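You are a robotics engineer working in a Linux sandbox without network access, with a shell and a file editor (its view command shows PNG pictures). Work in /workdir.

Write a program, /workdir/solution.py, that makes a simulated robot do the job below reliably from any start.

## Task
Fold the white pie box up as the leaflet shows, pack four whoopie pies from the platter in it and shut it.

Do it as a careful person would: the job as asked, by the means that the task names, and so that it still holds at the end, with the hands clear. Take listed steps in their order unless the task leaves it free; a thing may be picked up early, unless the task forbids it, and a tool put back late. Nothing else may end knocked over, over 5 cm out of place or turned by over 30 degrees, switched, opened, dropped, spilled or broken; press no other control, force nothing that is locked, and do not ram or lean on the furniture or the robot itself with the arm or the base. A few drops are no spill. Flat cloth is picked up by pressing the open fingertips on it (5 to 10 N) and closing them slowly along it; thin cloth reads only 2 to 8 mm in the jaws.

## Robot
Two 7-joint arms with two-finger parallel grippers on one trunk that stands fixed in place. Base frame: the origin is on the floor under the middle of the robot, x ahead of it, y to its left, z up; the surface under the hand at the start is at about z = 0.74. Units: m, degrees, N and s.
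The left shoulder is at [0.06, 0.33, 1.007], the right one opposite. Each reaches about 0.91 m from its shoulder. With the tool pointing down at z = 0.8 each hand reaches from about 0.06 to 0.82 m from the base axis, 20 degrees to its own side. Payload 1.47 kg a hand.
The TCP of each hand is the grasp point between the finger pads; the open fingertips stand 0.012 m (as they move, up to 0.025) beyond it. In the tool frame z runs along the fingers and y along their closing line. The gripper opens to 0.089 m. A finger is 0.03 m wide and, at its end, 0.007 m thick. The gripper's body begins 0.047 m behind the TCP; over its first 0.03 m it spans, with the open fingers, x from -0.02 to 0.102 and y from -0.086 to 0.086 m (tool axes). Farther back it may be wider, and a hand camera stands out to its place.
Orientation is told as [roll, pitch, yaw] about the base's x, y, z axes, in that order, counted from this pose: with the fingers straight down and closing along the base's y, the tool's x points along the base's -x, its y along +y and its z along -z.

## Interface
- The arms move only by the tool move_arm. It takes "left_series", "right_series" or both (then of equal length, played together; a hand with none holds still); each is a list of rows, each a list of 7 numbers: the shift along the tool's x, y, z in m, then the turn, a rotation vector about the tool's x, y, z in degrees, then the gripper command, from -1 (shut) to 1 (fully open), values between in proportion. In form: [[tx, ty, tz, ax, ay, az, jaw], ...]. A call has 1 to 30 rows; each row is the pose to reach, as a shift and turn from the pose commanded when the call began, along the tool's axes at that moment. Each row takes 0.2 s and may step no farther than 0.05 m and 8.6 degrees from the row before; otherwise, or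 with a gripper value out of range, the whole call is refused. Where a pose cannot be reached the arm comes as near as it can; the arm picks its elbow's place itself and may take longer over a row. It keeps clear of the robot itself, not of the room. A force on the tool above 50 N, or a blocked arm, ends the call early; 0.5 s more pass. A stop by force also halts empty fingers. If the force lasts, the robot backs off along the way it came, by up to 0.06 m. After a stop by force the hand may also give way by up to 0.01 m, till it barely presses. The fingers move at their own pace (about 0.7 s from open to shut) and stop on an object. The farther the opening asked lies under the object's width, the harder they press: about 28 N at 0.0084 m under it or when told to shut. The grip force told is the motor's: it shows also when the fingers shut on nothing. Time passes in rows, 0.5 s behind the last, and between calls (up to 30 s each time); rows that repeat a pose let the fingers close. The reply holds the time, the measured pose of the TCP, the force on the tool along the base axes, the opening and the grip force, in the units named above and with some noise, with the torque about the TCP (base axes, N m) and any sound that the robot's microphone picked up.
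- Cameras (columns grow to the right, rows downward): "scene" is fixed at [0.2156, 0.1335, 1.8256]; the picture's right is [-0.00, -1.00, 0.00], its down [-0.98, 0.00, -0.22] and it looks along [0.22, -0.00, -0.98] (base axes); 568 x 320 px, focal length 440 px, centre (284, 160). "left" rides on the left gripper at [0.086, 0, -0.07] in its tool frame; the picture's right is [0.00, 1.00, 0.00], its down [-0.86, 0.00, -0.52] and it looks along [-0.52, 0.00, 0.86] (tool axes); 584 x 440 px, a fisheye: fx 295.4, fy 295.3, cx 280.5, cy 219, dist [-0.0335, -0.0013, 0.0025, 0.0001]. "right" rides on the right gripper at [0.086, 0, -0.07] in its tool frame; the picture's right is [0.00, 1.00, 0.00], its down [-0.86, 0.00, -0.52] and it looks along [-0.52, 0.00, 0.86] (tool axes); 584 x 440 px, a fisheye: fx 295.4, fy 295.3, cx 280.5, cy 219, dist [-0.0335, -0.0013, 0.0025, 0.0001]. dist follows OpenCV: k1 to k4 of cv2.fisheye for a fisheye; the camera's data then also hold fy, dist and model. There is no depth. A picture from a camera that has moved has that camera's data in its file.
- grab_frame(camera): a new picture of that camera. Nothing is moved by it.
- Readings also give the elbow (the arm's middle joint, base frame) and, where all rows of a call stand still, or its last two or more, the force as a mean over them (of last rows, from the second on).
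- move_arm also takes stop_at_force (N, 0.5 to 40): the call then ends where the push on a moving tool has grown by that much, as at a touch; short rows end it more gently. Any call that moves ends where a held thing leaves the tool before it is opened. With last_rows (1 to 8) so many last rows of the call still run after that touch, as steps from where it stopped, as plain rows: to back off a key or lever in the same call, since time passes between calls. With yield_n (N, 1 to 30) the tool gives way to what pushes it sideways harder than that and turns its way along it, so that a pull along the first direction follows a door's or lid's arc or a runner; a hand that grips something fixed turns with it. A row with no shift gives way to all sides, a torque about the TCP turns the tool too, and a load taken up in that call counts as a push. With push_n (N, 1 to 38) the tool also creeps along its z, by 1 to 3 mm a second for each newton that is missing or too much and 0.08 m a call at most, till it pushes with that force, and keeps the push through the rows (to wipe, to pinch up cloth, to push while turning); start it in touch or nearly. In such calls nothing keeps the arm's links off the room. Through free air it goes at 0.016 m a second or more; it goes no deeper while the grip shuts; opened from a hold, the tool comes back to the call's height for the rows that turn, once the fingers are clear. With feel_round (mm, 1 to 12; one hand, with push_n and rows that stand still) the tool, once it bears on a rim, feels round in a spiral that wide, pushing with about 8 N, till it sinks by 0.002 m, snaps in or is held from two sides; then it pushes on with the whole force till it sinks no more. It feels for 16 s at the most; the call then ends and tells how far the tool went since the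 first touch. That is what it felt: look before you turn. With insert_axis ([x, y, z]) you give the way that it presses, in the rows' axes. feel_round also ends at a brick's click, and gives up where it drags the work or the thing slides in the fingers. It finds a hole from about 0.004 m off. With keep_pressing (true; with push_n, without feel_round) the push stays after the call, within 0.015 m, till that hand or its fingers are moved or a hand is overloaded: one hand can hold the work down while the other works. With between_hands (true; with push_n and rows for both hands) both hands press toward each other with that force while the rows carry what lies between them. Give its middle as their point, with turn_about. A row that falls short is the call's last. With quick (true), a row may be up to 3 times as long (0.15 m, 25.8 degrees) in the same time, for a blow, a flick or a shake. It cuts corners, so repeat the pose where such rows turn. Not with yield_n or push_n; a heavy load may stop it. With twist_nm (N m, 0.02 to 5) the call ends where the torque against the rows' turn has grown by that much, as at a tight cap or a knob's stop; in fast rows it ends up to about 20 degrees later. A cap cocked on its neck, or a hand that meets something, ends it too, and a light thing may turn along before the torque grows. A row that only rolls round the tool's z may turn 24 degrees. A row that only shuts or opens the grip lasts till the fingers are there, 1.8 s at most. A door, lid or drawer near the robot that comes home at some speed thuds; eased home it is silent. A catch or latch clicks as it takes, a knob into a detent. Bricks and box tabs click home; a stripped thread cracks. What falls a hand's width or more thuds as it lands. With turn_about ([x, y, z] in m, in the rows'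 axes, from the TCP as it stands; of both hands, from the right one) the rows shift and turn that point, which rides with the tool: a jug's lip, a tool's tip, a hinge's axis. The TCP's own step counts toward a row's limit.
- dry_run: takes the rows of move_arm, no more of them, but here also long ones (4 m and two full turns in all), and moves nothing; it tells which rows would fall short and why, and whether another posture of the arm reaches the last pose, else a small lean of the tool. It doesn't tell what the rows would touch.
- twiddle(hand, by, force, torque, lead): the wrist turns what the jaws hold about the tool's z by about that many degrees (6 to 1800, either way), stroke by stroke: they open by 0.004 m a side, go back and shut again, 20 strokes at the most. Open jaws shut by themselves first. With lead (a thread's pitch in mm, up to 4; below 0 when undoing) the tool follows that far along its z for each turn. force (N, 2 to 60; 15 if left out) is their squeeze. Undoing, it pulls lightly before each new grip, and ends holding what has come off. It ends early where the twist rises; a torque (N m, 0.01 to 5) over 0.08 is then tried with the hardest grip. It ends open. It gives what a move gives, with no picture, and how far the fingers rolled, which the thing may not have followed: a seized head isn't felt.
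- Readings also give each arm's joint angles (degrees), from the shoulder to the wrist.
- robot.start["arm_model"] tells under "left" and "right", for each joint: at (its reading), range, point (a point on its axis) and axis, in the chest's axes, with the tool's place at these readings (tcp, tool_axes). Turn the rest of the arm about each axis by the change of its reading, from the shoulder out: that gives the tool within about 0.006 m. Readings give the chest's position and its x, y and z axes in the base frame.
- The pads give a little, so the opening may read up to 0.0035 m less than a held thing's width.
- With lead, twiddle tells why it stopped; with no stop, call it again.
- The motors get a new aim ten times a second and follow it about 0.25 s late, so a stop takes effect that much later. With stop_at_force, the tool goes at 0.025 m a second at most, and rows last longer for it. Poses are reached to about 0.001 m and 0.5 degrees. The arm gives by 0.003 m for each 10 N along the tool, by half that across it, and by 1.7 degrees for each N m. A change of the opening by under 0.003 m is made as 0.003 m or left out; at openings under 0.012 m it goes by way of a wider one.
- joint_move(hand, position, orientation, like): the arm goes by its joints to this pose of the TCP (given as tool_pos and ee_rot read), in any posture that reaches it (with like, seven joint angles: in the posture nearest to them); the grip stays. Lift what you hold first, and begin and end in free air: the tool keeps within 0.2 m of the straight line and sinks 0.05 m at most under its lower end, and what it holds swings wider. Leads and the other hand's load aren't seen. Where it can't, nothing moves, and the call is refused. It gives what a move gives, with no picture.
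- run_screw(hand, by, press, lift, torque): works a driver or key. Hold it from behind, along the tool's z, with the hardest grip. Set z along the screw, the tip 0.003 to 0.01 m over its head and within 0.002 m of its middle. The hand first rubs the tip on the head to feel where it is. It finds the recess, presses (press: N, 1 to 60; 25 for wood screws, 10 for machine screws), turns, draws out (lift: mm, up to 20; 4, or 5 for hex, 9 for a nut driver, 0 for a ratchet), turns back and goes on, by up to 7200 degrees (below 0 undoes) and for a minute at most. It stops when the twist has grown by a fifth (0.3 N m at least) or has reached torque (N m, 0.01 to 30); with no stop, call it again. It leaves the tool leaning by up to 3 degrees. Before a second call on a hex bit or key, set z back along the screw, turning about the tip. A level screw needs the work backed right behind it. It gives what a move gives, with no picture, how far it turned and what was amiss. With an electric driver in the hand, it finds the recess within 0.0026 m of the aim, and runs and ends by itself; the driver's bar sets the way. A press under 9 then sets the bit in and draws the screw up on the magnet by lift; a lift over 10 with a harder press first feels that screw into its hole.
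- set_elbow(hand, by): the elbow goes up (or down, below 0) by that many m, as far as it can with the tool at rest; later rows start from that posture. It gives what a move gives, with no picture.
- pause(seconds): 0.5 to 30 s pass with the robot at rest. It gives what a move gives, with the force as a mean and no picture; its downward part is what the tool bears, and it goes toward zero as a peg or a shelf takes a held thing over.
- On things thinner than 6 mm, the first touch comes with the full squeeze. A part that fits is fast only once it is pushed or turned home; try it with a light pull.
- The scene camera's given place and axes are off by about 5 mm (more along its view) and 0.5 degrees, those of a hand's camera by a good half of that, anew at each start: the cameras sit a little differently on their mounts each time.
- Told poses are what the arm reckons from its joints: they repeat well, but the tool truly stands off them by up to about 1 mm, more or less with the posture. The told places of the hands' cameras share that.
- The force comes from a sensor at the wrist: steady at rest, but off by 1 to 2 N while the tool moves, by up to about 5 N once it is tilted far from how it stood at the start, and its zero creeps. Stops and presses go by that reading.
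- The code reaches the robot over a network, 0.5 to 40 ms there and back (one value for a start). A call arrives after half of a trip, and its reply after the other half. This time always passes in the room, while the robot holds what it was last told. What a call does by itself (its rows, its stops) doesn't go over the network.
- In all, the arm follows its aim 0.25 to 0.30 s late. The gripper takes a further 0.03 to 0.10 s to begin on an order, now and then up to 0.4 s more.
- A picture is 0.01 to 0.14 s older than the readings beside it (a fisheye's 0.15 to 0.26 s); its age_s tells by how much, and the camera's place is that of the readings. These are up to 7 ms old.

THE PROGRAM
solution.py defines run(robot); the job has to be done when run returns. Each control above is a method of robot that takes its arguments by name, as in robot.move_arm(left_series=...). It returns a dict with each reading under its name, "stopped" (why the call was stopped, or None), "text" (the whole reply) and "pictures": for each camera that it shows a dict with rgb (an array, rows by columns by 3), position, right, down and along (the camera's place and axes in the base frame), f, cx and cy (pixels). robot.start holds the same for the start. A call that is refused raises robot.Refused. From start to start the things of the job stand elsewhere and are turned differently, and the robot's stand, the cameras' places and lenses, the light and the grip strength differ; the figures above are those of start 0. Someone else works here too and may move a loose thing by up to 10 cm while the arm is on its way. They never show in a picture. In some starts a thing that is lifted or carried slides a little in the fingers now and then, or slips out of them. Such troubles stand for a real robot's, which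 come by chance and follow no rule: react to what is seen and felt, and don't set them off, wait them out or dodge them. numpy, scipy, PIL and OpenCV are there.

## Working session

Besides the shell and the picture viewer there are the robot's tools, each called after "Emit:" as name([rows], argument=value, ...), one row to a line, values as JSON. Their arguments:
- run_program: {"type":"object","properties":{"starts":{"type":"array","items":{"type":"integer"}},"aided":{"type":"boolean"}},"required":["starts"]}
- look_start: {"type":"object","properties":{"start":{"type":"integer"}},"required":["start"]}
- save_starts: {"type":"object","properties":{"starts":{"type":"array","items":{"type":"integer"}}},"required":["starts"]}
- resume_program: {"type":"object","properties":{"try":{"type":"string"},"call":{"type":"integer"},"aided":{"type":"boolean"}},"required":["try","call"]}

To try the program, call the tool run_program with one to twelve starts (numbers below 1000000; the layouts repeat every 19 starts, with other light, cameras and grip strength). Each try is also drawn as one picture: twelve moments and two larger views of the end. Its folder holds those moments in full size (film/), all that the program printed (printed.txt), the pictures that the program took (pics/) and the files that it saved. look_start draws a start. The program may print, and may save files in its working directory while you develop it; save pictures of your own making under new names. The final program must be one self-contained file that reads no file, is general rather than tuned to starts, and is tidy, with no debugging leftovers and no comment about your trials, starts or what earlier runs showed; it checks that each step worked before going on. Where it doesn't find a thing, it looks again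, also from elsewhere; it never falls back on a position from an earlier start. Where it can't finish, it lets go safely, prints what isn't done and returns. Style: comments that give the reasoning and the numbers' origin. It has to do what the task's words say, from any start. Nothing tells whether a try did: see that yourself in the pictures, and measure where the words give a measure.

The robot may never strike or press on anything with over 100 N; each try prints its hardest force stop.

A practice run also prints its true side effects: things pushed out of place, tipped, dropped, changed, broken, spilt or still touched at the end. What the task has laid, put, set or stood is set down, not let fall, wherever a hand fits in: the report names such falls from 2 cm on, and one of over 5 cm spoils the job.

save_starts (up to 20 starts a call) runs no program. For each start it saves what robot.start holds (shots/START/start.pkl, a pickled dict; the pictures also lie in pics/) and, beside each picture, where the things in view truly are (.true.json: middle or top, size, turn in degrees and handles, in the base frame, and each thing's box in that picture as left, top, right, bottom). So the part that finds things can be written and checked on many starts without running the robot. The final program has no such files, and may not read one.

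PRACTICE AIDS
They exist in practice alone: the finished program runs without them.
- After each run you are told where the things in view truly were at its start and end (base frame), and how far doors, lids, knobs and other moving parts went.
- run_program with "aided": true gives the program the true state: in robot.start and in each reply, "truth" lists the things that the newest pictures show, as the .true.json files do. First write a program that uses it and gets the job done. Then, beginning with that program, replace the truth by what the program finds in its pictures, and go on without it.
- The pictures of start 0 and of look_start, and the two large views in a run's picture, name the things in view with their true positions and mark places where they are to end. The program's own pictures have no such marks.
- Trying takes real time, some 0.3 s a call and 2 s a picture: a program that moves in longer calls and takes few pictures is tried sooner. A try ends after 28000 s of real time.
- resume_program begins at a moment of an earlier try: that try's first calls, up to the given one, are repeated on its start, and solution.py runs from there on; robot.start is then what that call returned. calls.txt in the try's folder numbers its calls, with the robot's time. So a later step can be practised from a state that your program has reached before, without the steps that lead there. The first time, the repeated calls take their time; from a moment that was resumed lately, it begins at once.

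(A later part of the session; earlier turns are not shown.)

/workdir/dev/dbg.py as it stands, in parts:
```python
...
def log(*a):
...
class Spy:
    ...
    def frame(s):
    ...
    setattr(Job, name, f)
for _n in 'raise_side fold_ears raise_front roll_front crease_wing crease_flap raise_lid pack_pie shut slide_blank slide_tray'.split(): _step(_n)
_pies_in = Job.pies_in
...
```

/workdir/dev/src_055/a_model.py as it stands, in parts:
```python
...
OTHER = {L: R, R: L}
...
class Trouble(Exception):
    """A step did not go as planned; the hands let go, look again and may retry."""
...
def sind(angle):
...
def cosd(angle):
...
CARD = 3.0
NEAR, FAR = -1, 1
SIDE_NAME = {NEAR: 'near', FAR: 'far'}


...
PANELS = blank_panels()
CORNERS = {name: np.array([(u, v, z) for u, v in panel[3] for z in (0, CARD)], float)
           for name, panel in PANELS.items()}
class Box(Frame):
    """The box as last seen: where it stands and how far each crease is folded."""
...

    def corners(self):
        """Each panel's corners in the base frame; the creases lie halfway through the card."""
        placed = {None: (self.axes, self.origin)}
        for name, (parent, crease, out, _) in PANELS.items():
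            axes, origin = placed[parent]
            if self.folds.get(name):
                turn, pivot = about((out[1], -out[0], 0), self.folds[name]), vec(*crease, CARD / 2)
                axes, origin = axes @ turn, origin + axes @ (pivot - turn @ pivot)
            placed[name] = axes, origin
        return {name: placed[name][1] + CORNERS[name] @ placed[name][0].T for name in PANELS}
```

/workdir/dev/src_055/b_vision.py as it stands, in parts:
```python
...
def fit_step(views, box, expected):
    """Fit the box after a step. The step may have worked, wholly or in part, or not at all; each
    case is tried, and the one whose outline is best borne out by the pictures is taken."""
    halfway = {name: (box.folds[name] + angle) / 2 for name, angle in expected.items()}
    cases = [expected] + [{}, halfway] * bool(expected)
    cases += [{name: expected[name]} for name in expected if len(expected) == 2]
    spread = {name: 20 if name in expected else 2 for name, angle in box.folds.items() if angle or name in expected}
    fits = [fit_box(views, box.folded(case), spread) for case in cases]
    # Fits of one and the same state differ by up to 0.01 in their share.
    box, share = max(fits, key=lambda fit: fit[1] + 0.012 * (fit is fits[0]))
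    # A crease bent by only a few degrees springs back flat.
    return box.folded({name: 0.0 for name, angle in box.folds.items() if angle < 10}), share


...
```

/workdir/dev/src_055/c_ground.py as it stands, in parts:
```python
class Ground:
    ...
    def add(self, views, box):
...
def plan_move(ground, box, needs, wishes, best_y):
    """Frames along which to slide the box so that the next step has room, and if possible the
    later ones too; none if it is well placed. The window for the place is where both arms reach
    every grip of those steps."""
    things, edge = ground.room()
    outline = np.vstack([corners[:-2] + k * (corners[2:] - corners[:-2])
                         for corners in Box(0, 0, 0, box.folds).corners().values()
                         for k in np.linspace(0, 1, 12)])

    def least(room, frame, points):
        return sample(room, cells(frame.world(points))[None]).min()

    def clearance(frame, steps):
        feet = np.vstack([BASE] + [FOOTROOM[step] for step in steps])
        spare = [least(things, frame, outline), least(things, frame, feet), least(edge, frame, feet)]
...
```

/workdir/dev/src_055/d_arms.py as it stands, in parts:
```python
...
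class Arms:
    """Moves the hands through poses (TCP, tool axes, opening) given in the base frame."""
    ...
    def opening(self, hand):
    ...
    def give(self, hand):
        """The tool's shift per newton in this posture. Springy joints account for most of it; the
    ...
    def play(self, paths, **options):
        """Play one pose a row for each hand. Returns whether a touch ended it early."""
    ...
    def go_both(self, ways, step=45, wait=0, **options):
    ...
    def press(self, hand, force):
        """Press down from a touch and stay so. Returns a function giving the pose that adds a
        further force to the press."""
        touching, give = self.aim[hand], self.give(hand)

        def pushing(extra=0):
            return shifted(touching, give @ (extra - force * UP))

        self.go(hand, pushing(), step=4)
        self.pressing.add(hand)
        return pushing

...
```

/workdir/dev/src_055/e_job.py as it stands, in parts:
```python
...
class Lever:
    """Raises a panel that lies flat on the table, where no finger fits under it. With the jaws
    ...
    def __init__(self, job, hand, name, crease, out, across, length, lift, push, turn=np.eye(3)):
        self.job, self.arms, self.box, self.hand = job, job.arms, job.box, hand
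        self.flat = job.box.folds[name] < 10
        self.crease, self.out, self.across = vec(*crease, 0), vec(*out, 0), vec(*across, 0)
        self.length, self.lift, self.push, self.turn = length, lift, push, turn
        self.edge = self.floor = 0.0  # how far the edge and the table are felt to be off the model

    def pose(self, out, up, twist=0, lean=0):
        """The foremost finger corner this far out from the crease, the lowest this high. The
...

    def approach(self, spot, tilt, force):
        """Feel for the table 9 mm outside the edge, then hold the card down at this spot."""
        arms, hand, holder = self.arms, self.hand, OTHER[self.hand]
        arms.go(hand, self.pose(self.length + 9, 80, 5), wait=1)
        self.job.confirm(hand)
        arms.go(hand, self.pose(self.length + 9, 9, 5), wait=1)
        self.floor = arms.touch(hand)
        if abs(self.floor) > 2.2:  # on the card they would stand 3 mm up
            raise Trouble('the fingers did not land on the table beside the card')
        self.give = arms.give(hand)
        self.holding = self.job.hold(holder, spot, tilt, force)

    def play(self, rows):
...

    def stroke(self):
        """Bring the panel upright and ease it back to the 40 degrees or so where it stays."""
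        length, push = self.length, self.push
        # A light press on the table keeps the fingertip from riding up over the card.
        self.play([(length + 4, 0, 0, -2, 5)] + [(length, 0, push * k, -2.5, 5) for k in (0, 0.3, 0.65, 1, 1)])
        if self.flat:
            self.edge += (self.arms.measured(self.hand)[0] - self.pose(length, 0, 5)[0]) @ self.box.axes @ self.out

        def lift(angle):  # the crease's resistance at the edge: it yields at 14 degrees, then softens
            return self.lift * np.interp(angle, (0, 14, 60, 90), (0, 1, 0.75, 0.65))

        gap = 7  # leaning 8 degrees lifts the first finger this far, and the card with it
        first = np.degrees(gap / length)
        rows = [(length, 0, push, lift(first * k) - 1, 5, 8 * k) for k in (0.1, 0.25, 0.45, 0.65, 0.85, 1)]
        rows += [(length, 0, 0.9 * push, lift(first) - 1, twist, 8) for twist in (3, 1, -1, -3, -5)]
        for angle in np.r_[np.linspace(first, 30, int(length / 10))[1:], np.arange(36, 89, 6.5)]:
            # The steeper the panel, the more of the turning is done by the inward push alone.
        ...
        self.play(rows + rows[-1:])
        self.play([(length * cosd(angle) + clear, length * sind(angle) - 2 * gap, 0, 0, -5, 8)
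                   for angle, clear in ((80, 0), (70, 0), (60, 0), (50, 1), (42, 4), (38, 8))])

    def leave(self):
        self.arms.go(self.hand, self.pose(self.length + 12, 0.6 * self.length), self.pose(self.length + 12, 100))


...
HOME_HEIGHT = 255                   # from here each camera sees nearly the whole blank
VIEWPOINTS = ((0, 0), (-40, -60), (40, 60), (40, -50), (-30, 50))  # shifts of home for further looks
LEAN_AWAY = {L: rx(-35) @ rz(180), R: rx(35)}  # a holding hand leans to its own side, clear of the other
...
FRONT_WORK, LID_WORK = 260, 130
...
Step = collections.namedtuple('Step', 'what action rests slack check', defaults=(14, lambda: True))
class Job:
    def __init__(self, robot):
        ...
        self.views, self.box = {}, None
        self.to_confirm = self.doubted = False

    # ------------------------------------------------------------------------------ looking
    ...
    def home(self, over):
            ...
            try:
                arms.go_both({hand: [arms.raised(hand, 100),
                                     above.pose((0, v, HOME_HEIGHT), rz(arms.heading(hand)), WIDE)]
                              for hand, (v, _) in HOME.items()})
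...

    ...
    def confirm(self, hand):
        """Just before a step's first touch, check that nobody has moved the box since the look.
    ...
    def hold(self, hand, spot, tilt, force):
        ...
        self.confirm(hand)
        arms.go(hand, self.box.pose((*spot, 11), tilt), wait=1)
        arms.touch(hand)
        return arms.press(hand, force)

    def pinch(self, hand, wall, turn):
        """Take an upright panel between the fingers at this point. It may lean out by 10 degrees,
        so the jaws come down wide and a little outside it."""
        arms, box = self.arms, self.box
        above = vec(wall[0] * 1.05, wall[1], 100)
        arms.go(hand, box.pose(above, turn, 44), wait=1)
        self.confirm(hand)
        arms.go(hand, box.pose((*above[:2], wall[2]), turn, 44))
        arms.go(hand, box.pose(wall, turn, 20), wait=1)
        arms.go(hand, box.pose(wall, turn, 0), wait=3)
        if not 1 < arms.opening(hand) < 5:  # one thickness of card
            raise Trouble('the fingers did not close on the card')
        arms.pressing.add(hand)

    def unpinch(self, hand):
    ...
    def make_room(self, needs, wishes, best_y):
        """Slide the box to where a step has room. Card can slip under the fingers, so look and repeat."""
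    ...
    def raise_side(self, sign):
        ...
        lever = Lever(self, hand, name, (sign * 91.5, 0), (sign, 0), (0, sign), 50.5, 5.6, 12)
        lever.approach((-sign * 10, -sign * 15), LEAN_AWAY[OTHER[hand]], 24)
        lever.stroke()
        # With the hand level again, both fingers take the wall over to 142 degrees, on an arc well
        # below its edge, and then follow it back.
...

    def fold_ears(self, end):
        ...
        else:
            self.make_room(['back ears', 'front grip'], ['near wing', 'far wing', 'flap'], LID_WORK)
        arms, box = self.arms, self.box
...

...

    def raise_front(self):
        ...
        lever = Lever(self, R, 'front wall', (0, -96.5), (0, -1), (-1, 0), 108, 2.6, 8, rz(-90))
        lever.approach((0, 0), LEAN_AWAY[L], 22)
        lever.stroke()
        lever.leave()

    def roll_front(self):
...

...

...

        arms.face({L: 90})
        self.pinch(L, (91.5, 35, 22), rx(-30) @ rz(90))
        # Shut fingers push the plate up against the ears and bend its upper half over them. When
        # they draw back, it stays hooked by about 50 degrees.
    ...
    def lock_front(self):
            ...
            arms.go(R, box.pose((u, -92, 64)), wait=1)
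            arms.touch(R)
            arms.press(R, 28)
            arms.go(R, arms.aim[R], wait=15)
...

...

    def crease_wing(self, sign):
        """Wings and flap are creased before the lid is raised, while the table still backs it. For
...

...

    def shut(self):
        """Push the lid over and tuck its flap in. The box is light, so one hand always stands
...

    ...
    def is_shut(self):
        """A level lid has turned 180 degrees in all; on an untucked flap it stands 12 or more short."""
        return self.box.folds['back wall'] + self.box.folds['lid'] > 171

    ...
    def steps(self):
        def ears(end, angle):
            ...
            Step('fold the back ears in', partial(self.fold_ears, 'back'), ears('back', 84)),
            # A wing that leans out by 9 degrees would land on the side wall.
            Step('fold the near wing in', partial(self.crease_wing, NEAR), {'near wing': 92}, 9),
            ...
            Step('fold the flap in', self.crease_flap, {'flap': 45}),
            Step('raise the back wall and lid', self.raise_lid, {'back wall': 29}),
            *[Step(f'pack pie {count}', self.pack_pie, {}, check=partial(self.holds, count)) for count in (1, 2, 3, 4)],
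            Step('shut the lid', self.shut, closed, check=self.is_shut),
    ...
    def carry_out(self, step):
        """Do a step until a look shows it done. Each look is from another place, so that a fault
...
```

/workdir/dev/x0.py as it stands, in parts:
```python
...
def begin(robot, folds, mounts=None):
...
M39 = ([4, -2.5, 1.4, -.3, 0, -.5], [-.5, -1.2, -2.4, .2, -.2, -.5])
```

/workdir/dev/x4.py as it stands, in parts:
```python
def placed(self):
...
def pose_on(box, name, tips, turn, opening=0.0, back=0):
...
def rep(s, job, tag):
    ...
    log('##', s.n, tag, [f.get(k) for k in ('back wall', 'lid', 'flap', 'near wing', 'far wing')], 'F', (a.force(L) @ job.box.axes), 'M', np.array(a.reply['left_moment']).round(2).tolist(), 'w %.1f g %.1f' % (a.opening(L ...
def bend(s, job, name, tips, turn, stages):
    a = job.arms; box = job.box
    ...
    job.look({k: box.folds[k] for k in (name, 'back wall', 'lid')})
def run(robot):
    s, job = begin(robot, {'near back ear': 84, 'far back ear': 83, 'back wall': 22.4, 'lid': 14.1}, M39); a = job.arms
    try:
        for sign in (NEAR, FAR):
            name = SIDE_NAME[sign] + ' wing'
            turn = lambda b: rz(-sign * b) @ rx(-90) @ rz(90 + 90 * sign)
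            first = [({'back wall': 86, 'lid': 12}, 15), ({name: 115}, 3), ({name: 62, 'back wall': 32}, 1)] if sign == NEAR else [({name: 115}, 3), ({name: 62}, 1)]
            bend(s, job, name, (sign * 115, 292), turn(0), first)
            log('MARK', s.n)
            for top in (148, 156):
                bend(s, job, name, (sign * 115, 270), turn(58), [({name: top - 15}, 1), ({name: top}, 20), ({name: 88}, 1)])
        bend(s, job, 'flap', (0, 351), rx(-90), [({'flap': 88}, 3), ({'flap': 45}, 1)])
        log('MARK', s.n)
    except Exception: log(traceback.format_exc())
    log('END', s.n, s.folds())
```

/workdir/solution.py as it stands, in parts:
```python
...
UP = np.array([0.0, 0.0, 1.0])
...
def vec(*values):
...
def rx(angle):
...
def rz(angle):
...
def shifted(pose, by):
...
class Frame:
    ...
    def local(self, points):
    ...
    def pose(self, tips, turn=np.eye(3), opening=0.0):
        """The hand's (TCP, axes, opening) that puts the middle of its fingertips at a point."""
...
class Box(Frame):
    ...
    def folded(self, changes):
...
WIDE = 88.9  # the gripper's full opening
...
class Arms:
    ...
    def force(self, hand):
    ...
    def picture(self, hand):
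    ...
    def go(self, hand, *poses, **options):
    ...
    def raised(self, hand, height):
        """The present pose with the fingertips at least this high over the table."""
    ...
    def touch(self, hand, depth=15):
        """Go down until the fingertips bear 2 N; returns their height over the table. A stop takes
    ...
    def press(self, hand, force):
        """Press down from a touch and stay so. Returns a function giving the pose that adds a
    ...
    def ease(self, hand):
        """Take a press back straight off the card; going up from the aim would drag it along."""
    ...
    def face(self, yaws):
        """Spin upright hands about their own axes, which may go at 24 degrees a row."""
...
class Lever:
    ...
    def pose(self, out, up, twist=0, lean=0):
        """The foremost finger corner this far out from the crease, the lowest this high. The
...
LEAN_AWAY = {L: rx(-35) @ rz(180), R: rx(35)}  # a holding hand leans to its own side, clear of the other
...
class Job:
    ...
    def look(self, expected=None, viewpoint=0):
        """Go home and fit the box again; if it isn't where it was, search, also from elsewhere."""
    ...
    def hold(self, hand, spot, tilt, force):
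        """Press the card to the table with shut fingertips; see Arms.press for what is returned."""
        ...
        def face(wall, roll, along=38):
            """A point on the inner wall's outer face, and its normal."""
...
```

```bash
cd /workdir; python - <<'E'
s=open('dev/x4.py').read()
head=s[:s.index('def bend(')]
open('dev/x5.py','w').write(head+'''
def run(robot):
    s, job = begin(robot, {'near back ear': 84, 'far back ear': 83, 'back wall': 22.4, 'lid': 14.1}, M39); a = job.arms; box = job.box
    try:
        P = lambda b, w=0, back=0: pose_on(b, 'lid', (0, 315), rx(-90) @ rz(180), w, back)
        a.face({L: 180})
        job.hold(R, (-10, 15), LEAN_AWAY[R], 20)
        a.go(L, shifted(P(box, 40, 90), 70 * UP), P(box, 40, 80), wait=1)
        a.go(L, P(box, 40), step=20, wait=1); a.go(L, P(box, 14), wait=1); a.go(L, P(box), wait=3); rep(s, job, 'pinched')
        for folds, wait in (({'back wall': 88, 'lid': -4}, 15), ({'back wall': 30, 'lid': 0}, 1)):
            n = 11
            path = [box.folded({k: box.folds[k] + (v - box.folds[k]) * i / n for k, v in folds.items()}) for i in range(1, n + 1)]
            a.go(L, *map(P, path), wait=wait); box = path[-1]; a.picture(R); a.go(L, a.aim[L]); rep(s, job, folds)
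        a.go(L, P(box, 40), wait=4); rep(s, job, 'FREE')
        a.go(L, P(box, 40, 80)); a.go(L, a.raised(L, 220))
        job.look({'back wall': 30, 'lid': 0.1}); box = job.box
        log('MARK', s.n)
        def on(share, up=0):
            axes, origin = placed(box.folded({k: share * box.folds[k] for k in ('back wall', 'lid')}))['lid']
            return box.pose(box.local(origin + axes @ vec(-22, 228, 3 + up)), rx(42))
        a.go(L, box.pose((60, 430, 200), rz(35), WIDE))
        a.go(R, on(1, 60), on(1, 15), wait=1)
        a.go(R, *[on(k, 8 - 5 * k) for k in np.linspace(1, 0, 8)], step=10, wait=1)
        log('F', a.force(R)); a.touch(R); a.press(R, 24); a.picture(L); a.picture('scene'); a.go(R, a.aim[R]); log('pressed', s.T['white pie box'], s.folds(), a.force(R))
        a.ease(R)
        for k in np.linspace(0, 1, 6):
            a.go(R, on(k, 8), wait=2); a.picture(L); a.go(R, a.aim[R]); log('##', k, s.T['white pie box']['centre'], s.T['white pie box'].get('tilt'), s.folds().get('back wall'))
        a.go(R, on(1, 60), wait=5)
        job.look()
    except Exception: log(traceback.format_exc())
    log('END', s.n, s.folds())
''')
E
cat src/*.py dev/dbg.py dev/arm.py dev/x0.py dev/x5.py > solution.py; python -c "import solution"
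```

```text
(no output)
```

Emit:
resume_program(try="053_start39", call=207, aided=true)

```text
start 39: the program ran to its end; ended at 410 s after 59 calls; force stops 0; side effects: none; picture: runs/058_start39/film.png
truly, at the start (base frame, m): white pie box middle [0.485, 0.202, 0.741], turned 11.0 degrees; whoopie pie middle [0.522, -0.111, 0.766], turned -160.0 degrees; white pie box inside top [0.485, 0.204, 0.743], turned 11.0 degrees; whoopie pie middle [0.559, -0.232, 0.766], turned 60.0 degrees; whoopie pie middle [0.479, -0.186, 0.766], turned -90.0 degrees; whoopie pie middle [0.602, -0.157, 0.766], turned 130.0 degrees; platter middle [0.541, -0.172, 0.746], turned 60.0 degrees; white pie box left side middle [0.37, 0.18, 0.741], turned to 0.0 degrees (shut 90.0, open 0.0); white pie box front wall middle [0.507, 0.082, 0.741], turned to -0.0 degrees (shut 90.0, open 0.0); white pie box left front ear middle [0.393, 0.06, 0.741], turned to -0.0 degrees (shut 90.0, open 0.0); white pie box inner wall middle [0.518, 0.026, 0.741], turned to 0.0 degrees (shut 90.0, open 0.0); white pie box wall top middle [0.513, 0.054, 0.741], turned to -0.0 degrees (shut 90.0, open 0.0); white pie box back wall middle [0.462, 0.322, 0.741], turned to -0.0 degrees (shut 90.0, open 0.0); white pie box left back ear middle [0.347, 0.3, 0.741], turned to 0.0 degrees (shut 90.0, open 0.0); white pie box right side middle [0.6, 0.224, 0.741], turned to 0.0 degrees (shut 90.0, open 0.0); white pie box right front ear middle [0.623, 0.103, 0.741], turned to -0.0 degrees (shut 90.0, open 0.0)
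truly, at the end (base frame, m): white pie box middle [0.424, 0.128, 0.741], turned 0.0 degrees; whoopie pie middle [0.522, -0.111, 0.766], turned -160.0 degrees; white pie box inside top [0.424, 0.13, 0.743], turned 0.0 degrees; whoopie pie middle [0.559, -0.232, 0.766], turned 60.0 degrees; whoopie pie middle [0.479, -0.186, 0.766], turned -90.0 degrees; whoopie pie middle [0.602, -0.157, 0.766], turned 130.0 degrees; white pie box lid middle [0.425, 0.355, 0.799], turned to 6.8 degrees (shut 90.0, open 0.0); white pie box wall top middle [0.424, 0.035, 0.793], turned to 87.4 degrees (shut 90.0, open 0.0); white pie box lid flap middle [0.425, 0.455, 0.849], turned to 0.0 degrees (shut 90.0, open 0.0); white pie box right lid wing middle [0.532, 0.357, 0.801], turned to 0.7 degrees (shut 90.0, open 0.0); white pie box left lid wing middle [0.318, 0.358, 0.801], turned to 0.1 degrees (shut 90.0, open 0.0); white pie box inner wall middle [0.424, 0.038, 0.768], turned to 91.8 degrees (shut 90.0, open 0.0); white pie box front wall middle [0.424, 0.031, 0.767], turned to 89.4 degrees (shut 90.0, open 0.0); white pie box left front ear middle [0.361, 0.035, 0.767], turned to 89.6 degrees (shut 90.0, open 0.0); white pie box right back ear middle [0.488, 0.225, 0.767], turned to 82.5 degrees (shut 90.0, open 0.0); white pie box left back ear middle [0.361, 0.225, 0.767], turned to 83.6 degrees (shut 90.0, open 0.0)
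truly, parts that move: white pie box left side turns from 90 (shut) to 0 (open) degrees: 0 at the start, 0 to 89.1 on the way, 89.1 at the end; white pie box front wall turns from 90 (shut) to 0 (open) degrees: -0 at the start, -0 to 89.4 on the way, 89.4 at the end; white pie box left front ear turns from 90 (shut) to 0 (open) degrees: -0 at the start, -0 to 89.6 on the way, 89.6 at the end; white pie box inner wall turns from 90 (shut) to 0 (open) degrees: 0 at the start, 0 to 91.8 on the way, 91.8 at the end; white pie box wall top turns from 90 (shut) to 0 (open) degrees: -0 at the start, -0 to 87.4 on the way, 87.4 at the end; white pie box back wall turns from 90 (shut) to 0 (open) degrees: -0 at the start, -0 to 71.8 on the way, 19.6 at the end; white pie box left back ear turns from 90 (shut) to 0 (open) degrees: 0 at the start, 0 to 88.2 on the way, 83.6 at the end; white pie box right side turns from 90 (shut) to 0 (open) degrees: 0 at the start, 0 to 89.1 on the way, 89 at the end
```

```bash
cd /workdir; grep -v "^ *#[0-9]* t\|^   jm\|confirm" runs/058_start39/log.txt | sed 's/clicks.*//' | cut -c1-330
```

```text
## 11 pinched [22.3, 14.0, 0.4, None, None] F [-0.6  2.1  0.8] M [-0.03, -0.07, 0.24] w 3.2 g 18.9 [-13  17 -27 122  44  88 -62] [425.2 129.    0. ]
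## 14 {'back wall': 88, 'lid': -4} [71.8, 16.8, -4.0, None, None] F [ 1.9  2.  -2.5] M [0.3, -0.2, 0.19] w 3.8 g 19.8 [  4 -20   5 135   8  64   6] [424.6 128.6   0.3]
## 17 {'back wall': 30, 'lid': 0} [25.0, 6.3, -1.8, None, None] F [-1.5  2.9  0.2] M [0.09, -0.07, 0.23] w 3.2 g 18.9 [-15  25 -28 118  48  95 -67] [424.8 128.2   0. ]
## 18 FREE [24.3, 9.6, -1.5, None, None] F [-1.2  1.9  0.5] M [-0.1, -0.1, 0.16] w 39.9 g 0.1 [-15  25 -28 117  48  96 -68] [424.8 128.2   0. ]
#27 LOOK q 0.95 [424.8 128.1  -0.2] err [ 0.8  0.4 -0.2] {'back wall': (25, 24.3), 'lid': (0, 9.7)} 
MARK 27
F [0.1 0.3 0.1]
pressed {'name': 'white pie box', 'centre': [0.424, 0.137, 0.783], 'size': [0.183, 0.193, 0.003], 'yaw': 0.0, 'tilt': 24, 'foot_top_z': [0.743, 0.824]} {'lid': 3.2, 'back wall': 20.5, 'near wing': 0.1, 'near back ear': 83.6, 'far back ear': 82.5, 'far wing': 0.7, 'flap': 0.0, 'near side': 89.1, 'far side': 89.0, 'inner wall': 91
## 0.0 [0.424, 0.135, 0.776] 21 20.6
## 0.2 [0.424, 0.132, 0.769] 16 20.3
## 0.4 [0.424, 0.13, 0.759] 11 19.6
## 0.6000000000000001 [0.424, 0.129, 0.75] 5 19.5
## 0.8 [0.424, 0.128, 0.742] 0 19.5
## 1.0 [0.424, 0.128, 0.741] 0 19.6
#59 LOOK q 0.91 [424.1 128.8  -0.4] err [ 0.1  0.8 -0.4] {'lid': (0, 6.8)} 
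END 59 {'lid': 6.8, 'wall top': 87.4, 'flap': 0.0, 'far wing': 0.7, 'near wing': 0.1, 'inner wall': 91.8, 'front wall': 89.4, 'near front ear': 89.6, 'far back ear': 82.5, 'near back ear': 83.6}
```

View /workdir/runs/058_start39/film.png

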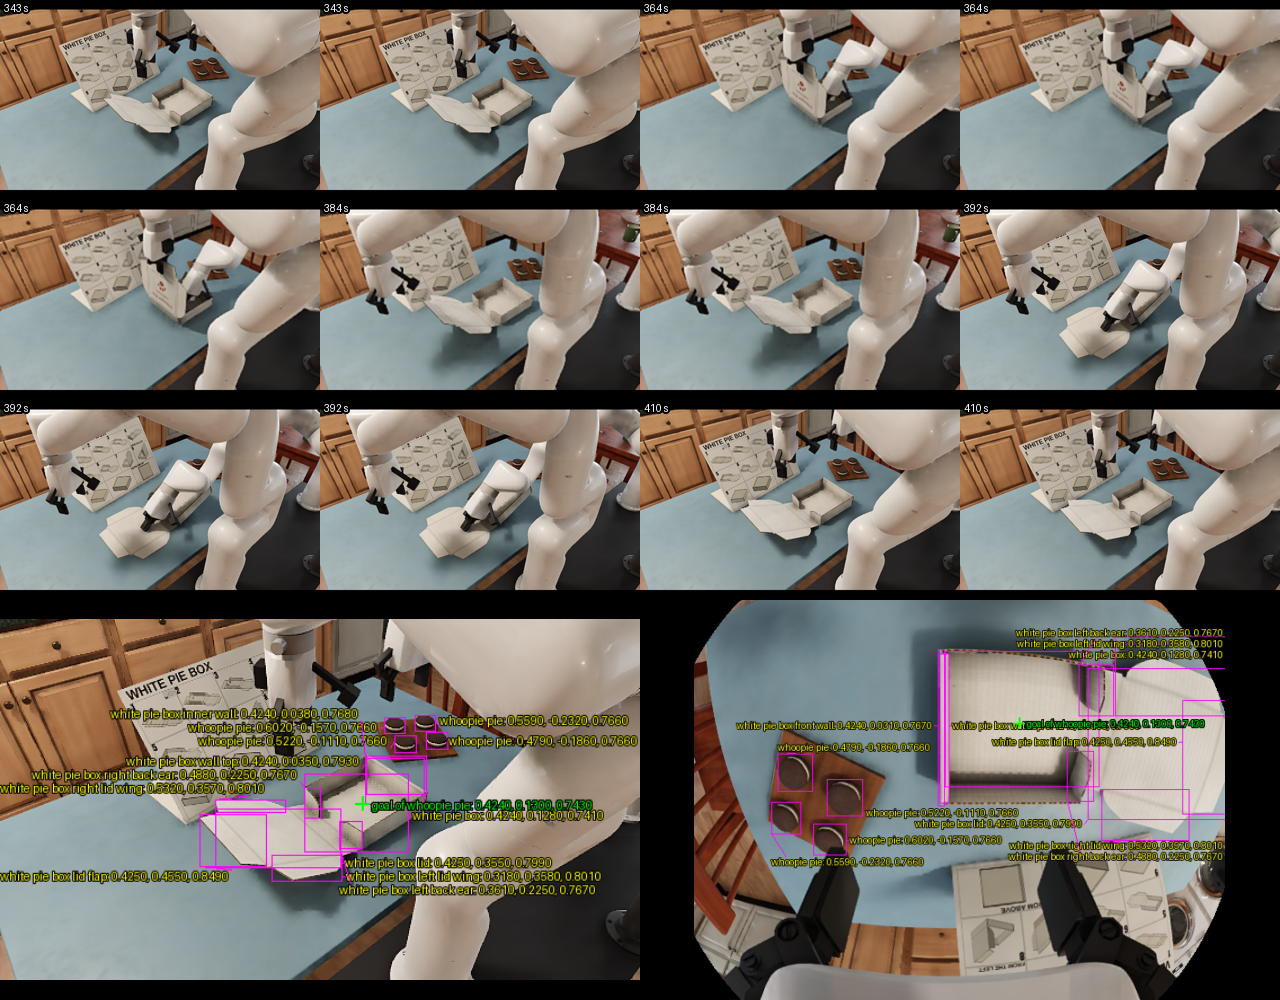

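```bash
cd /workdir; python - <<'E'
import re
def sub(path, old, new):
    s = open(path).read()
    assert s.count(old) == 1, (path, old, s.count(old))
    open(path, 'w').write(s.replace(old, new))
A, B, C, D, J = ('src/' + n for n in 'a_model.py b_vision.py c_ground.py d_arms.py e_job.py'.split())

sub(A, '''    def corners(self):
        """Each panel's corners in the base frame; the creases lie halfway through the card."""
        placed''', '''    def towards_folds(self, folds, count):
        """The box at even steps from these angles of its creases to those."""
        return [self.folded({name: self.folds[name] + k * (angle - self.folds[name]) for name, angle in folds.items()})
                for k in np.linspace(0, 1, count)]

    def placed(self):
        """The axes and origin that take each panel from the flat blank to the base frame. The
        creases lie halfway through the card."""
        placed''')
sub(A, '''        return {name: placed[name][1] + CORNERS[name] @ placed[name][0].T for name in PANELS}
''', '''        return placed

    def corners(self):
        placed = self.placed()
        return {name: placed[name][1] + CORNERS[name] @ placed[name][0].T for name in PANELS}

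    def on_lid(self, point):
        """Where a point of the flat blank's lid is now, in the box's frame."""
        axes, origin = self.placed()['lid']
        return self.local(origin + axes @ point)

    def lid_slope(self):
        return self.folds['back wall'] + self.folds['lid']
''')
sub(A, '''NEAR, FAR = -1, 1
''', '''NEAR, FAR = -1, 1
LID_FLAT = {'back wall': 0.0, 'lid': 0.0}
''')

sub(B, '''    # A crease bent by only a few degrees springs back flat.
    return box.folded({name: 0.0 for name, angle in box.folds.items() if angle < 10}), share''',
'''    # A crease bent by only a few degrees springs back flat. On the long lid, though, each degree counts.
    return box.folded({name: 0.0 for name, angle in box.folds.items() if angle < 10 and name not in LID_FLAT}), share''')

sub(C, "Box(0, 0, 0, box.folds).corners()", "Box(0, 0, 0, {**box.folds, **LID_FLAT}).corners()")

sub(D, '''        """Press down from a touch and stay so. Returns a function giving the pose that adds a
        further force to the press."""
''', '''        """Go down to a touch, press and stay so. Returns a function giving the pose that adds a
        further force to the press."""
        self.touch(hand)
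''')

sub(J, '''    def approach(self, spot, tilt, force):
        """Feel for the table 9 mm outside the edge, then hold the card down at this spot."""
        arms, hand, holder = self.arms, self.hand, OTHER[self.hand]
        arms.go(hand, self.pose(self.length + 9, 80, 5), wait=1)
        self.job.confirm(hand)
        arms.go(hand, self.pose(self.length + 9, 9, 5), wait=1)
        self.floor = arms.touch(hand)
        if abs(self.floor) > 2.2:  # on the card they would stand 3 mm up
            raise Trouble('the fingers did not land on the table beside the card')
        self.give = arms.give(hand)
        self.holding = self.job.hold(holder, spot, tilt, force)
''', '''    def hover(self, height=80):
        self.arms.go(self.hand, self.pose(self.length + 9, height, 5), wait=1)
        self.job.confirm(self.hand)

    def land(self):
        """Feel for the table 9 mm outside the edge."""
        self.arms.go(self.hand, self.pose(self.length + 9, 9, 5), wait=1)
        self.floor = self.arms.touch(self.hand)
        if abs(self.floor) > 2.2:  # on the card they would stand 3 mm up
            raise Trouble('the fingers did not land on the table beside the card')
        self.give = self.arms.give(self.hand)
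''')
sub(J, '''        self.edge = self.floor = 0.0  # how far the edge and the table are felt to be off the model
''', '''        self.edge = self.floor = 0.0  # how far the edge and the table are felt to be off the model
        self.give = self.holding = None
''')
sub(J, '''    def stroke(self):
        """Bring the panel upright and ease it back to the 40 degrees or so where it stays."""
        length, push = self.length, self.push
''', '''    def stroke(self, holding):
        """Bring the panel upright and ease it back to the 40 degrees or so where it stays.
        holding is the other hand's press, as Arms.press returns it."""
        self.holding, length, push = holding, self.length, self.push
''')
sub(J, "((80, 0), (70, 0), (60, 0), (50, 1), (42, 4), (38, 8))", "((80, 0), (72, 0), (64, 0), (56, 0), (49, 1), (42, 4), (38, 8))")
sub(J, '''        self.arms.go(self.hand, self.pose(self.length + 12, 0.6 * self.length), self.pose(self.length + 12, 100))
''', '''        clear = self.pose(self.length + 12, 0.6 * self.length)
        self.arms.go(self.hand, clear, shifted(clear, 50 * UP))
''')
sub(J, '''VIEWPOINTS = (''', '''CLEAR = {L: 200, R: 100}            # heights that clear the open lid, and the walls and pies
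VIEWPOINTS = (''')
sub(J, "arms.go_both({hand: [arms.raised(hand, 100),\n", "arms.go_both({hand: [arms.raised(hand, CLEAR[hand]),\n")
sub(J, '''        arms.go(hand, self.box.pose((*spot, 11), tilt), wait=1)
        arms.touch(hand)
''', '''        arms.go(hand, self.box.pose((*spot, 11), tilt), wait=1)
''')
sub(J, '''            arms.touch(R)
            arms.press(R, 28)''', '''            arms.press(R, 28)''')
sub(J, '''        lever.approach((-sign * 10, -sign * 15), LEAN_AWAY[OTHER[hand]], 24)
        lever.stroke()
''', '''        lever.hover()
        lever.land()
        lever.stroke(self.hold(OTHER[hand], (-sign * 10, -sign * 15), LEAN_AWAY[OTHER[hand]], 24))
''')
sub(J, '''        lever.approach((0, 0), LEAN_AWAY[L], 22)
        lever.stroke()
''', '''        lever.hover()
        lever.land()
        lever.stroke(self.hold(L, (0, 0), LEAN_AWAY[L], 22))
''')
sub(J, '''    def pinch(self, hand, wall, turn):
        """Take an upright panel between the fingers at this point. It may lean out by 10 degrees,
        so the jaws come down wide and a little outside it."""
        arms, box = self.arms, self.box
        above = vec(wall[0] * 1.05, wall[1], 100)
        arms.go(hand, box.pose(above, turn, 44), wait=1)
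        self.confirm(hand)
        arms.go(hand, box.pose((*above[:2], wall[2]), turn, 44))
        arms.go(hand, box.pose(wall, turn, 20), wait=1)
        arms.go(hand, box.pose(wall, turn, 0), wait=3)
        if not 1 < arms.opening(hand) < 5:  # one thickness of card
            raise Trouble('the fingers did not close on the card')
        arms.pressing.add(hand)
''', '''    def pinch(self, hand, point, turn):
        """Shut the fingers on a panel that lies between them at this point, in two stages for a soft landing."""
        self.arms.go(hand, self.box.pose(point, turn, 20), wait=1)
        self.arms.go(hand, self.box.pose(point, turn, 0), wait=3)
        if not self.has_card(hand):
            raise Trouble('the fingers did not close on the card')
        self.arms.pressing.add(hand)

    def has_card(self, hand):
        return 1 < self.arms.opening(hand) < 6  # one thickness of it, a little askew at most
''')
sub(J, '''        arms.face({L: 90})
        self.pinch(L, (91.5, 35, 22), rx(-30) @ rz(90))
''', '''        # The far side may lean out by 10 degrees, so the jaws come down wide and a little outside it.
        arms.face({L: 90})
        aside = rx(-30) @ rz(90)
        arms.go(L, box.pose((96, 35, 100), aside, 44), wait=1)
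        self.confirm(L)
        arms.go(L, box.pose((96, 35, 22), aside, 44))
        self.pinch(L, (91.5, 35, 22), aside)
''')
s = open(J).read()
a, b = s.index('    def crease_wing(self, sign):'), s.index('    def shut(self):')
s = s[:a] + '''    def lift_lid(self):
        """Back wall, lid and flap come off the table as one plate, 276.5 mm long."""
        self.make_room(['flap', 'front grip'], ['near wing', 'far wing'], LID_WORK)
        self.arms.face({L: 270})
        lever = Lever(self, L, 'back wall', (0, 96.5), (0, 1), (1, 0), 276.5, 1.2, 6, rz(-90))
        lever.hover()
        lever.land()
        lever.stroke(self.hold(R, (-15, 15), LEAN_AWAY[R], 20))
        lever.leave()

    def raise_lid(self):
        """Pushed at its end, the plate bends at both its creases. A pinch that reaches over the flap
        onto the lid keeps it straight enough to stand the back wall up against the ears. The lid's
        weight won't let it stay there, so it is led down again to lie open for the packing."""
        arms, box = self.arms, self.box

        def grip(state):  # the hand lies along the lid, but never so flat that it would meet the table
            return state.on_lid((0, 315, CARD / 2)), rx(max(state.lid_slope(), 25) - 90) @ rz(180)

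        def drawn_back(state, by):
            pose = box.pose(*grip(state), 44)
            return shifted(pose, -by * pose[1][:, 2])

        arms.face({L: 180})
        self.hold(R, (-10, 15), LEAN_AWAY[R], 20)
        arms.go(L, shifted(drawn_back(box, 90), 70 * UP), drawn_back(box, 80), wait=1)
        arms.go(L, drawn_back(box, 0), step=20, wait=1)
        self.pinch(L, *grip(box))
        up = box.towards_folds({'back wall': 89, 'lid': 17}, 13)
        arms.go(L, *[box.pose(*grip(state)) for state in up], wait=15)
        self.lid_stood = self.has_card(L)
        down = up[-1].towards_folds({'back wall': 20, 'lid': 5}, 13)
        arms.go(L, *[box.pose(*grip(state)) for state in down], wait=1)
        self.unpinch(L)
        arms.go(L, drawn_back(down[-1], 80))

    @contextlib.contextmanager
    def lid_laid_down(self, lever, spot, tilt):
        """Wings and flap need the table behind the lid. The empty tray is hardly heavier than the lid,
        so a fingertip rocks the box onto its lid, and afterwards lets it gently back onto its base."""
        arms, box = self.arms, self.box

        def over(state, height):
            return box.pose(state.on_lid((*spot, CARD + height)), tilt)

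        lever.hover(CLEAR[L])
        arc = [over(state, 6) for state in box.towards_folds(LID_FLAT, 9)]
        arms.go(R, over(box, 60), over(box, 15))
        arms.go(R, *arc, step=10)
        lever.land()
        yield arms.press(R, 24)
        arms.go(L, arms.raised(L, CLEAR[L]))
        arms.ease(R)
        arms.go(R, *arc[::-1], step=10)
        arms.go(R, over(box, 40))

    def crease_wing(self, sign):
        """For the near wing both hands turn round, which keeps their cameras clear of the robot."""
        name = SIDE_NAME[sign] + ' wing'
        self.make_room([name, 'front grip'], ['far wing', 'flap'], LID_WORK)
        if sign == NEAR:
            self.arms.face({L: 180, R: -180})
        turn = rz(180 if sign == NEAR else 0)
        length, radius, top = 42.5, 30.5, 160  # bent to 160 degrees it rests at 92, and clears the side wall
        rows = [(length * cosd(angle) + 1.5, min(radius, length * sind(angle) - 8), 3 * (angle > 50), 0)
                for angle in (45, 60, 75, 90)]
        rows += [(radius * cosd(angle) + 1.5 * sind(angle), 1.5 + radius * sind(angle) - 1.5 * cosd(angle),
                  5 * sind(angle), 5 * cosd(angle)) for angle in np.arange(100, top + 1, 10)]
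        back = [((radius + clear) * cosd(angle), (radius + clear) * sind(angle) + 3, 0, 0) for angle, clear in (
            (top - 8, 0), (top - 25, 2), (top - 45, 5), (105, 12), (90, 22), (85, 60))]
        lever = Lever(self, L, name, (sign * 87, 245), (sign, 0), (0, 1), length, 6, 12, turn)
        with self.lid_laid_down(lever, (-sign * 22, 228), rx(42) @ turn) as holding:
            lever.stroke(holding)
            lever.play([(length, 18, 0, 0, -2, 4), (length, 19.5, 0, 0)])
            lever.play(rows + rows[-1:] * 20)
            lever.play(back)
            self.arms.go(L, self.box.pose((sign * 100, 340, 130), turn, 40))

    def crease_flap(self):
        """The flap stays at 45 degrees, so that it later springs against the front wall and holds the lid."""
        self.make_room(['flap', 'front grip'], [], LID_WORK)
        self.arms.face({L: 270})
        lever = Lever(self, L, 'flap', (0, 330.5), (0, 1), (1, 0), 42.5, 6, 12, rz(-90))
        with self.lid_laid_down(lever, (-15, 225), rx(42)) as holding:
            lever.stroke(holding)
            lever.leave()

''' + s[b:]
open(J, 'w').write(s)
sub(J, "        self.to_confirm = self.doubted = False\n", "        self.to_confirm = self.doubted = self.lid_stood = False\n")
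sub(J, "        return self.box.folds['back wall'] + self.box.folds['lid'] > 171", "        return self.box.lid_slope() > 171")
sub(J, '''            # A wing that leans out''', '''            # At 14 degrees the plate's end stands high enough for a finger to pass under it.
            Step('lift the lid off the table', self.lift_lid, {'back wall': 20, 'lid': 13}, np.inf,
                 lambda: self.box.lid_slope() > 14),
            Step('stand the back wall and lid up', self.raise_lid, {'back wall': 22, 'lid': 9}, np.inf,
                 lambda: self.lid_stood),
            # A wing that leans out''')
sub(J, '''            Step('raise the back wall and lid', self.raise_lid, {'back wall': 29}),
''', '')
sub(J, "self.make_room(['back ears', 'front grip'], ['near wing', 'far wing', 'flap'], LID_WORK)", "self.make_room(['back ears', 'front grip'], ['flap', 'near wing', 'far wing'], LID_WORK)")
s = open('dev/dbg.py').read()
s = s.replace("crease_flap raise_lid", "crease_flap lift_lid raise_lid")
open('dev/dbg.py', 'w').write(s)
open('dev/x6.py', 'w').write('''
def run(robot):
    s, job = begin(robot, {'near back ear': 84, 'far back ear': 83}, M39)
    try:
        for step in job.steps()[6:]: job.carry_out(step)
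    except Exception: log(traceback.format_exc())
    log('END', s.n, job.arms.reply['time_s'], s.folds())
''')
E
awk 'length>120{print FILENAME": "FNR}' src/*.py; cat src/*.py dev/dbg.py dev/arm.py dev/x0.py dev/x6.py > solution.py; python -c "import solution"
```

```text
(no output)
```

Emit:
resume_program(try="051_start39", call=181, aided=true)

```text
start 39: the program ran to its end; ended at 672 s after 230 calls; force stops 0; side effects: none; picture: runs/059_start39/film.png
truly, at the start (base frame, m): white pie box middle [0.485, 0.202, 0.741], turned 11.0 degrees; whoopie pie middle [0.522, -0.111, 0.766], turned -160.0 degrees; white pie box inside top [0.485, 0.204, 0.743], turned 11.0 degrees; whoopie pie middle [0.559, -0.232, 0.766], turned 60.0 degrees; whoopie pie middle [0.479, -0.186, 0.766], turned -90.0 degrees; whoopie pie middle [0.602, -0.157, 0.766], turned 130.0 degrees; platter middle [0.541, -0.172, 0.746], turned 60.0 degrees; white pie box left side middle [0.37, 0.18, 0.741], turned to 0.0 degrees (shut 90.0, open 0.0); white pie box front wall middle [0.507, 0.082, 0.741], turned to -0.0 degrees (shut 90.0, open 0.0); white pie box left front ear middle [0.393, 0.06, 0.741], turned to -0.0 degrees (shut 90.0, open 0.0); white pie box inner wall middle [0.518, 0.026, 0.741], turned to 0.0 degrees (shut 90.0, open 0.0); white pie box wall top middle [0.513, 0.054, 0.741], turned to -0.0 degrees (shut 90.0, open 0.0); white pie box back wall middle [0.462, 0.322, 0.741], turned to -0.0 degrees (shut 90.0, open 0.0); white pie box left back ear middle [0.347, 0.3, 0.741], turned to 0.0 degrees (shut 90.0, open 0.0); white pie box right side middle [0.6, 0.224, 0.741], turned to 0.0 degrees (shut 90.0, open 0.0); white pie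 box right front ear middle [0.623, 0.103, 0.741], turned to -0.0 degrees (shut 90.0, open 0.0)
truly, at the end (base frame, m): white pie box middle [0.424, 0.127, 0.741], turned 0.0 degrees; white pie box inside top [0.424, 0.128, 0.743], turned 0.0 degrees; white pie box wall top middle [0.423, 0.033, 0.793], turned to 87.4 degrees (shut 90.0, open 0.0); white pie box lid middle [0.424, 0.134, 0.792], turned to 92.7 degrees (shut 90.0, open 0.0); white pie box lid flap middle [0.423, 0.041, 0.77], turned to 87.0 degrees (shut 90.0, open 0.0); white pie box inner wall middle [0.423, 0.037, 0.768], turned to 91.8 degrees (shut 90.0, open 0.0); white pie box front wall middle [0.423, 0.03, 0.767], turned to 89.4 degrees (shut 90.0, open 0.0); white pie box left front ear middle [0.361, 0.034, 0.767], turned to 89.6 degrees (shut 90.0, open 0.0); white pie box back wall middle [0.425, 0.224, 0.767], turned to 87.5 degrees (shut 90.0, open 0.0); white pie box left back ear middle [0.361, 0.22, 0.767], turned to 89.5 degrees (shut 90.0, open 0.0); white pie box right lid wing middle [0.51, 0.13, 0.772], turned to 92.1 degrees (shut 90.0, open 0.0); white pie box left lid wing middle [0.338, 0.131, 0.772], turned to 92.0 degrees (shut 90.0, open 0.0); white pie box right side middle [0.516, 0.126, 0.767], turned to 89.3 degrees (shut 90.0, open 0.0); white pie box left side middle [0.332, 0.127, 0.767], turned to 89.3 degrees (shut 90.0, open 0.0); platter middle [0.541, -0.172, 0.746], turned 60.0 degrees; leaflet middle [0.745, 0.265, 0.873], turned -83.0 degrees
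truly, parts that move: white pie box left side turns from 90 (shut) to 0 (open) degrees: 0 at the start, 0 to 89.3 on the way, 89.3 at the end; white pie box front wall turns from 90 (shut) to 0 (open) degrees: -0 at the start, -0 to 89.4 on the way, 89.4 at the end; white pie box left front ear turns from 90 (shut) to 0 (open) degrees: -0 at the start, -0 to 89.6 on the way, 89.6 at the end; white pie box inner wall turns from 90 (shut) to 0 (open) degrees: 0 at the start, 0 to 91.8 on the way, 91.8 at the end; white pie box wall top turns from 90 (shut) to 0 (open) degrees: -0 at the start, -0 to 87.4 on the way, 87.4 at the end; white pie box back wall turns from 90 (shut) to 0 (open) degrees: -0 at the start, -0 to 90.5 on the way, 87.5 at the end; white pie box left back ear turns from 90 (shut) to 0 (open) degrees: 0 at the start, 0 to 90 on the way, 89.5 at the end; white pie box right side turns from 90 (shut) to 0 (open) degrees: 0 at the start, 0 to 89.5 on the way, 89.3 at the end
```

```bash
cd /workdir; grep -v "^ *#[0-9]* t\|^   jm\|pies" runs/059_start39/log.txt | sed 's/clicks.*//' | cut -c1-250
```

```text
== lift_lid call 2
#24 LOOK q 0.98 [426.3 129.5  -0.1] err [ 0.3 -0.5 -0.1] {'back wall': (5, None), 'lid': (10, 10.7)} 
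== raise_lid call 24
   confirm q 0.99 [ 0.8 -3.1 -0. ]
#45 LOOK q 0.95 [425.3 128.7  -0.3] err [ 0.3 -0.3 -0.3] {'back wall': (21, None), 'lid': (9, 10.0)} 
== crease_wing -1 call 45
   confirm q 1.00 [-0.2  0.6  0.3]
#73 LOOK q 0.96 [425.3 128.8  -0.4] err [ 0.3 -0.2 -0.4] {'near wing': (92, 92.5)} 
== crease_wing 1 call 73
   confirm q 1.00 [-0.6  2.  -0.3]
#99 LOOK q 0.96 [425.9 129.7  -0.4] err [ 0.9  0.7 -0.4] {'far wing': (91, 92.6)} 
== crease_flap call 99
   confirm q 0.90 [-5.5  1.2 -0.8]
#123 LOOK q 0.95 [425.3 129.7  -0.5] err [ 0.3  0.7 -0.5] {'flap': (44, 45.3)} 
== pack_pie call 123
#141 LOOK q 0.94 [425.5 129.8  -0.5] err [ 0.5  0.8 -0.5] {} 
== pack_pie call 141
#159 LOOK q 0.95 [425.1 130.   -0.6] err [ 0.1  1.  -0.6] {} 
== pack_pie call 159
#177 LOOK q 0.94 [425.4 130.   -0.6] err [ 0.4  1.  -0.6] {} 
== pack_pie call 177
#195 LOOK q 0.96 [425.4 130.   -0.5] err [ 0.4  1.  -0.5] {} 
== shut call 195
   confirm q 0.89 [-0.1 -2.4 -0.3]
#230 LOOK q 0.98 [425.  126.6  -0.7] err [ 1.  -0.1 -0.1] {'back wall': (89, 87.5), 'lid': (88, 92.7), 'flap': (87, 87.0), 'near back ear': (90, 89.5), 'near wing': (92, None), 'far back ear': (90, 89.6), 'far wing': (92, 92.1)} 
END 230 671.6 {'wall top': 87.4, 'lid': 92.7, 'flap': 87.0, 'inner wall': 91.8, 'front wall': 89.4, 'near front ear': 89.6, 'back wall': 87.5, 'near back ear': 89.5, 'far back ear': 89.6, 'far wing': 92.1}
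```

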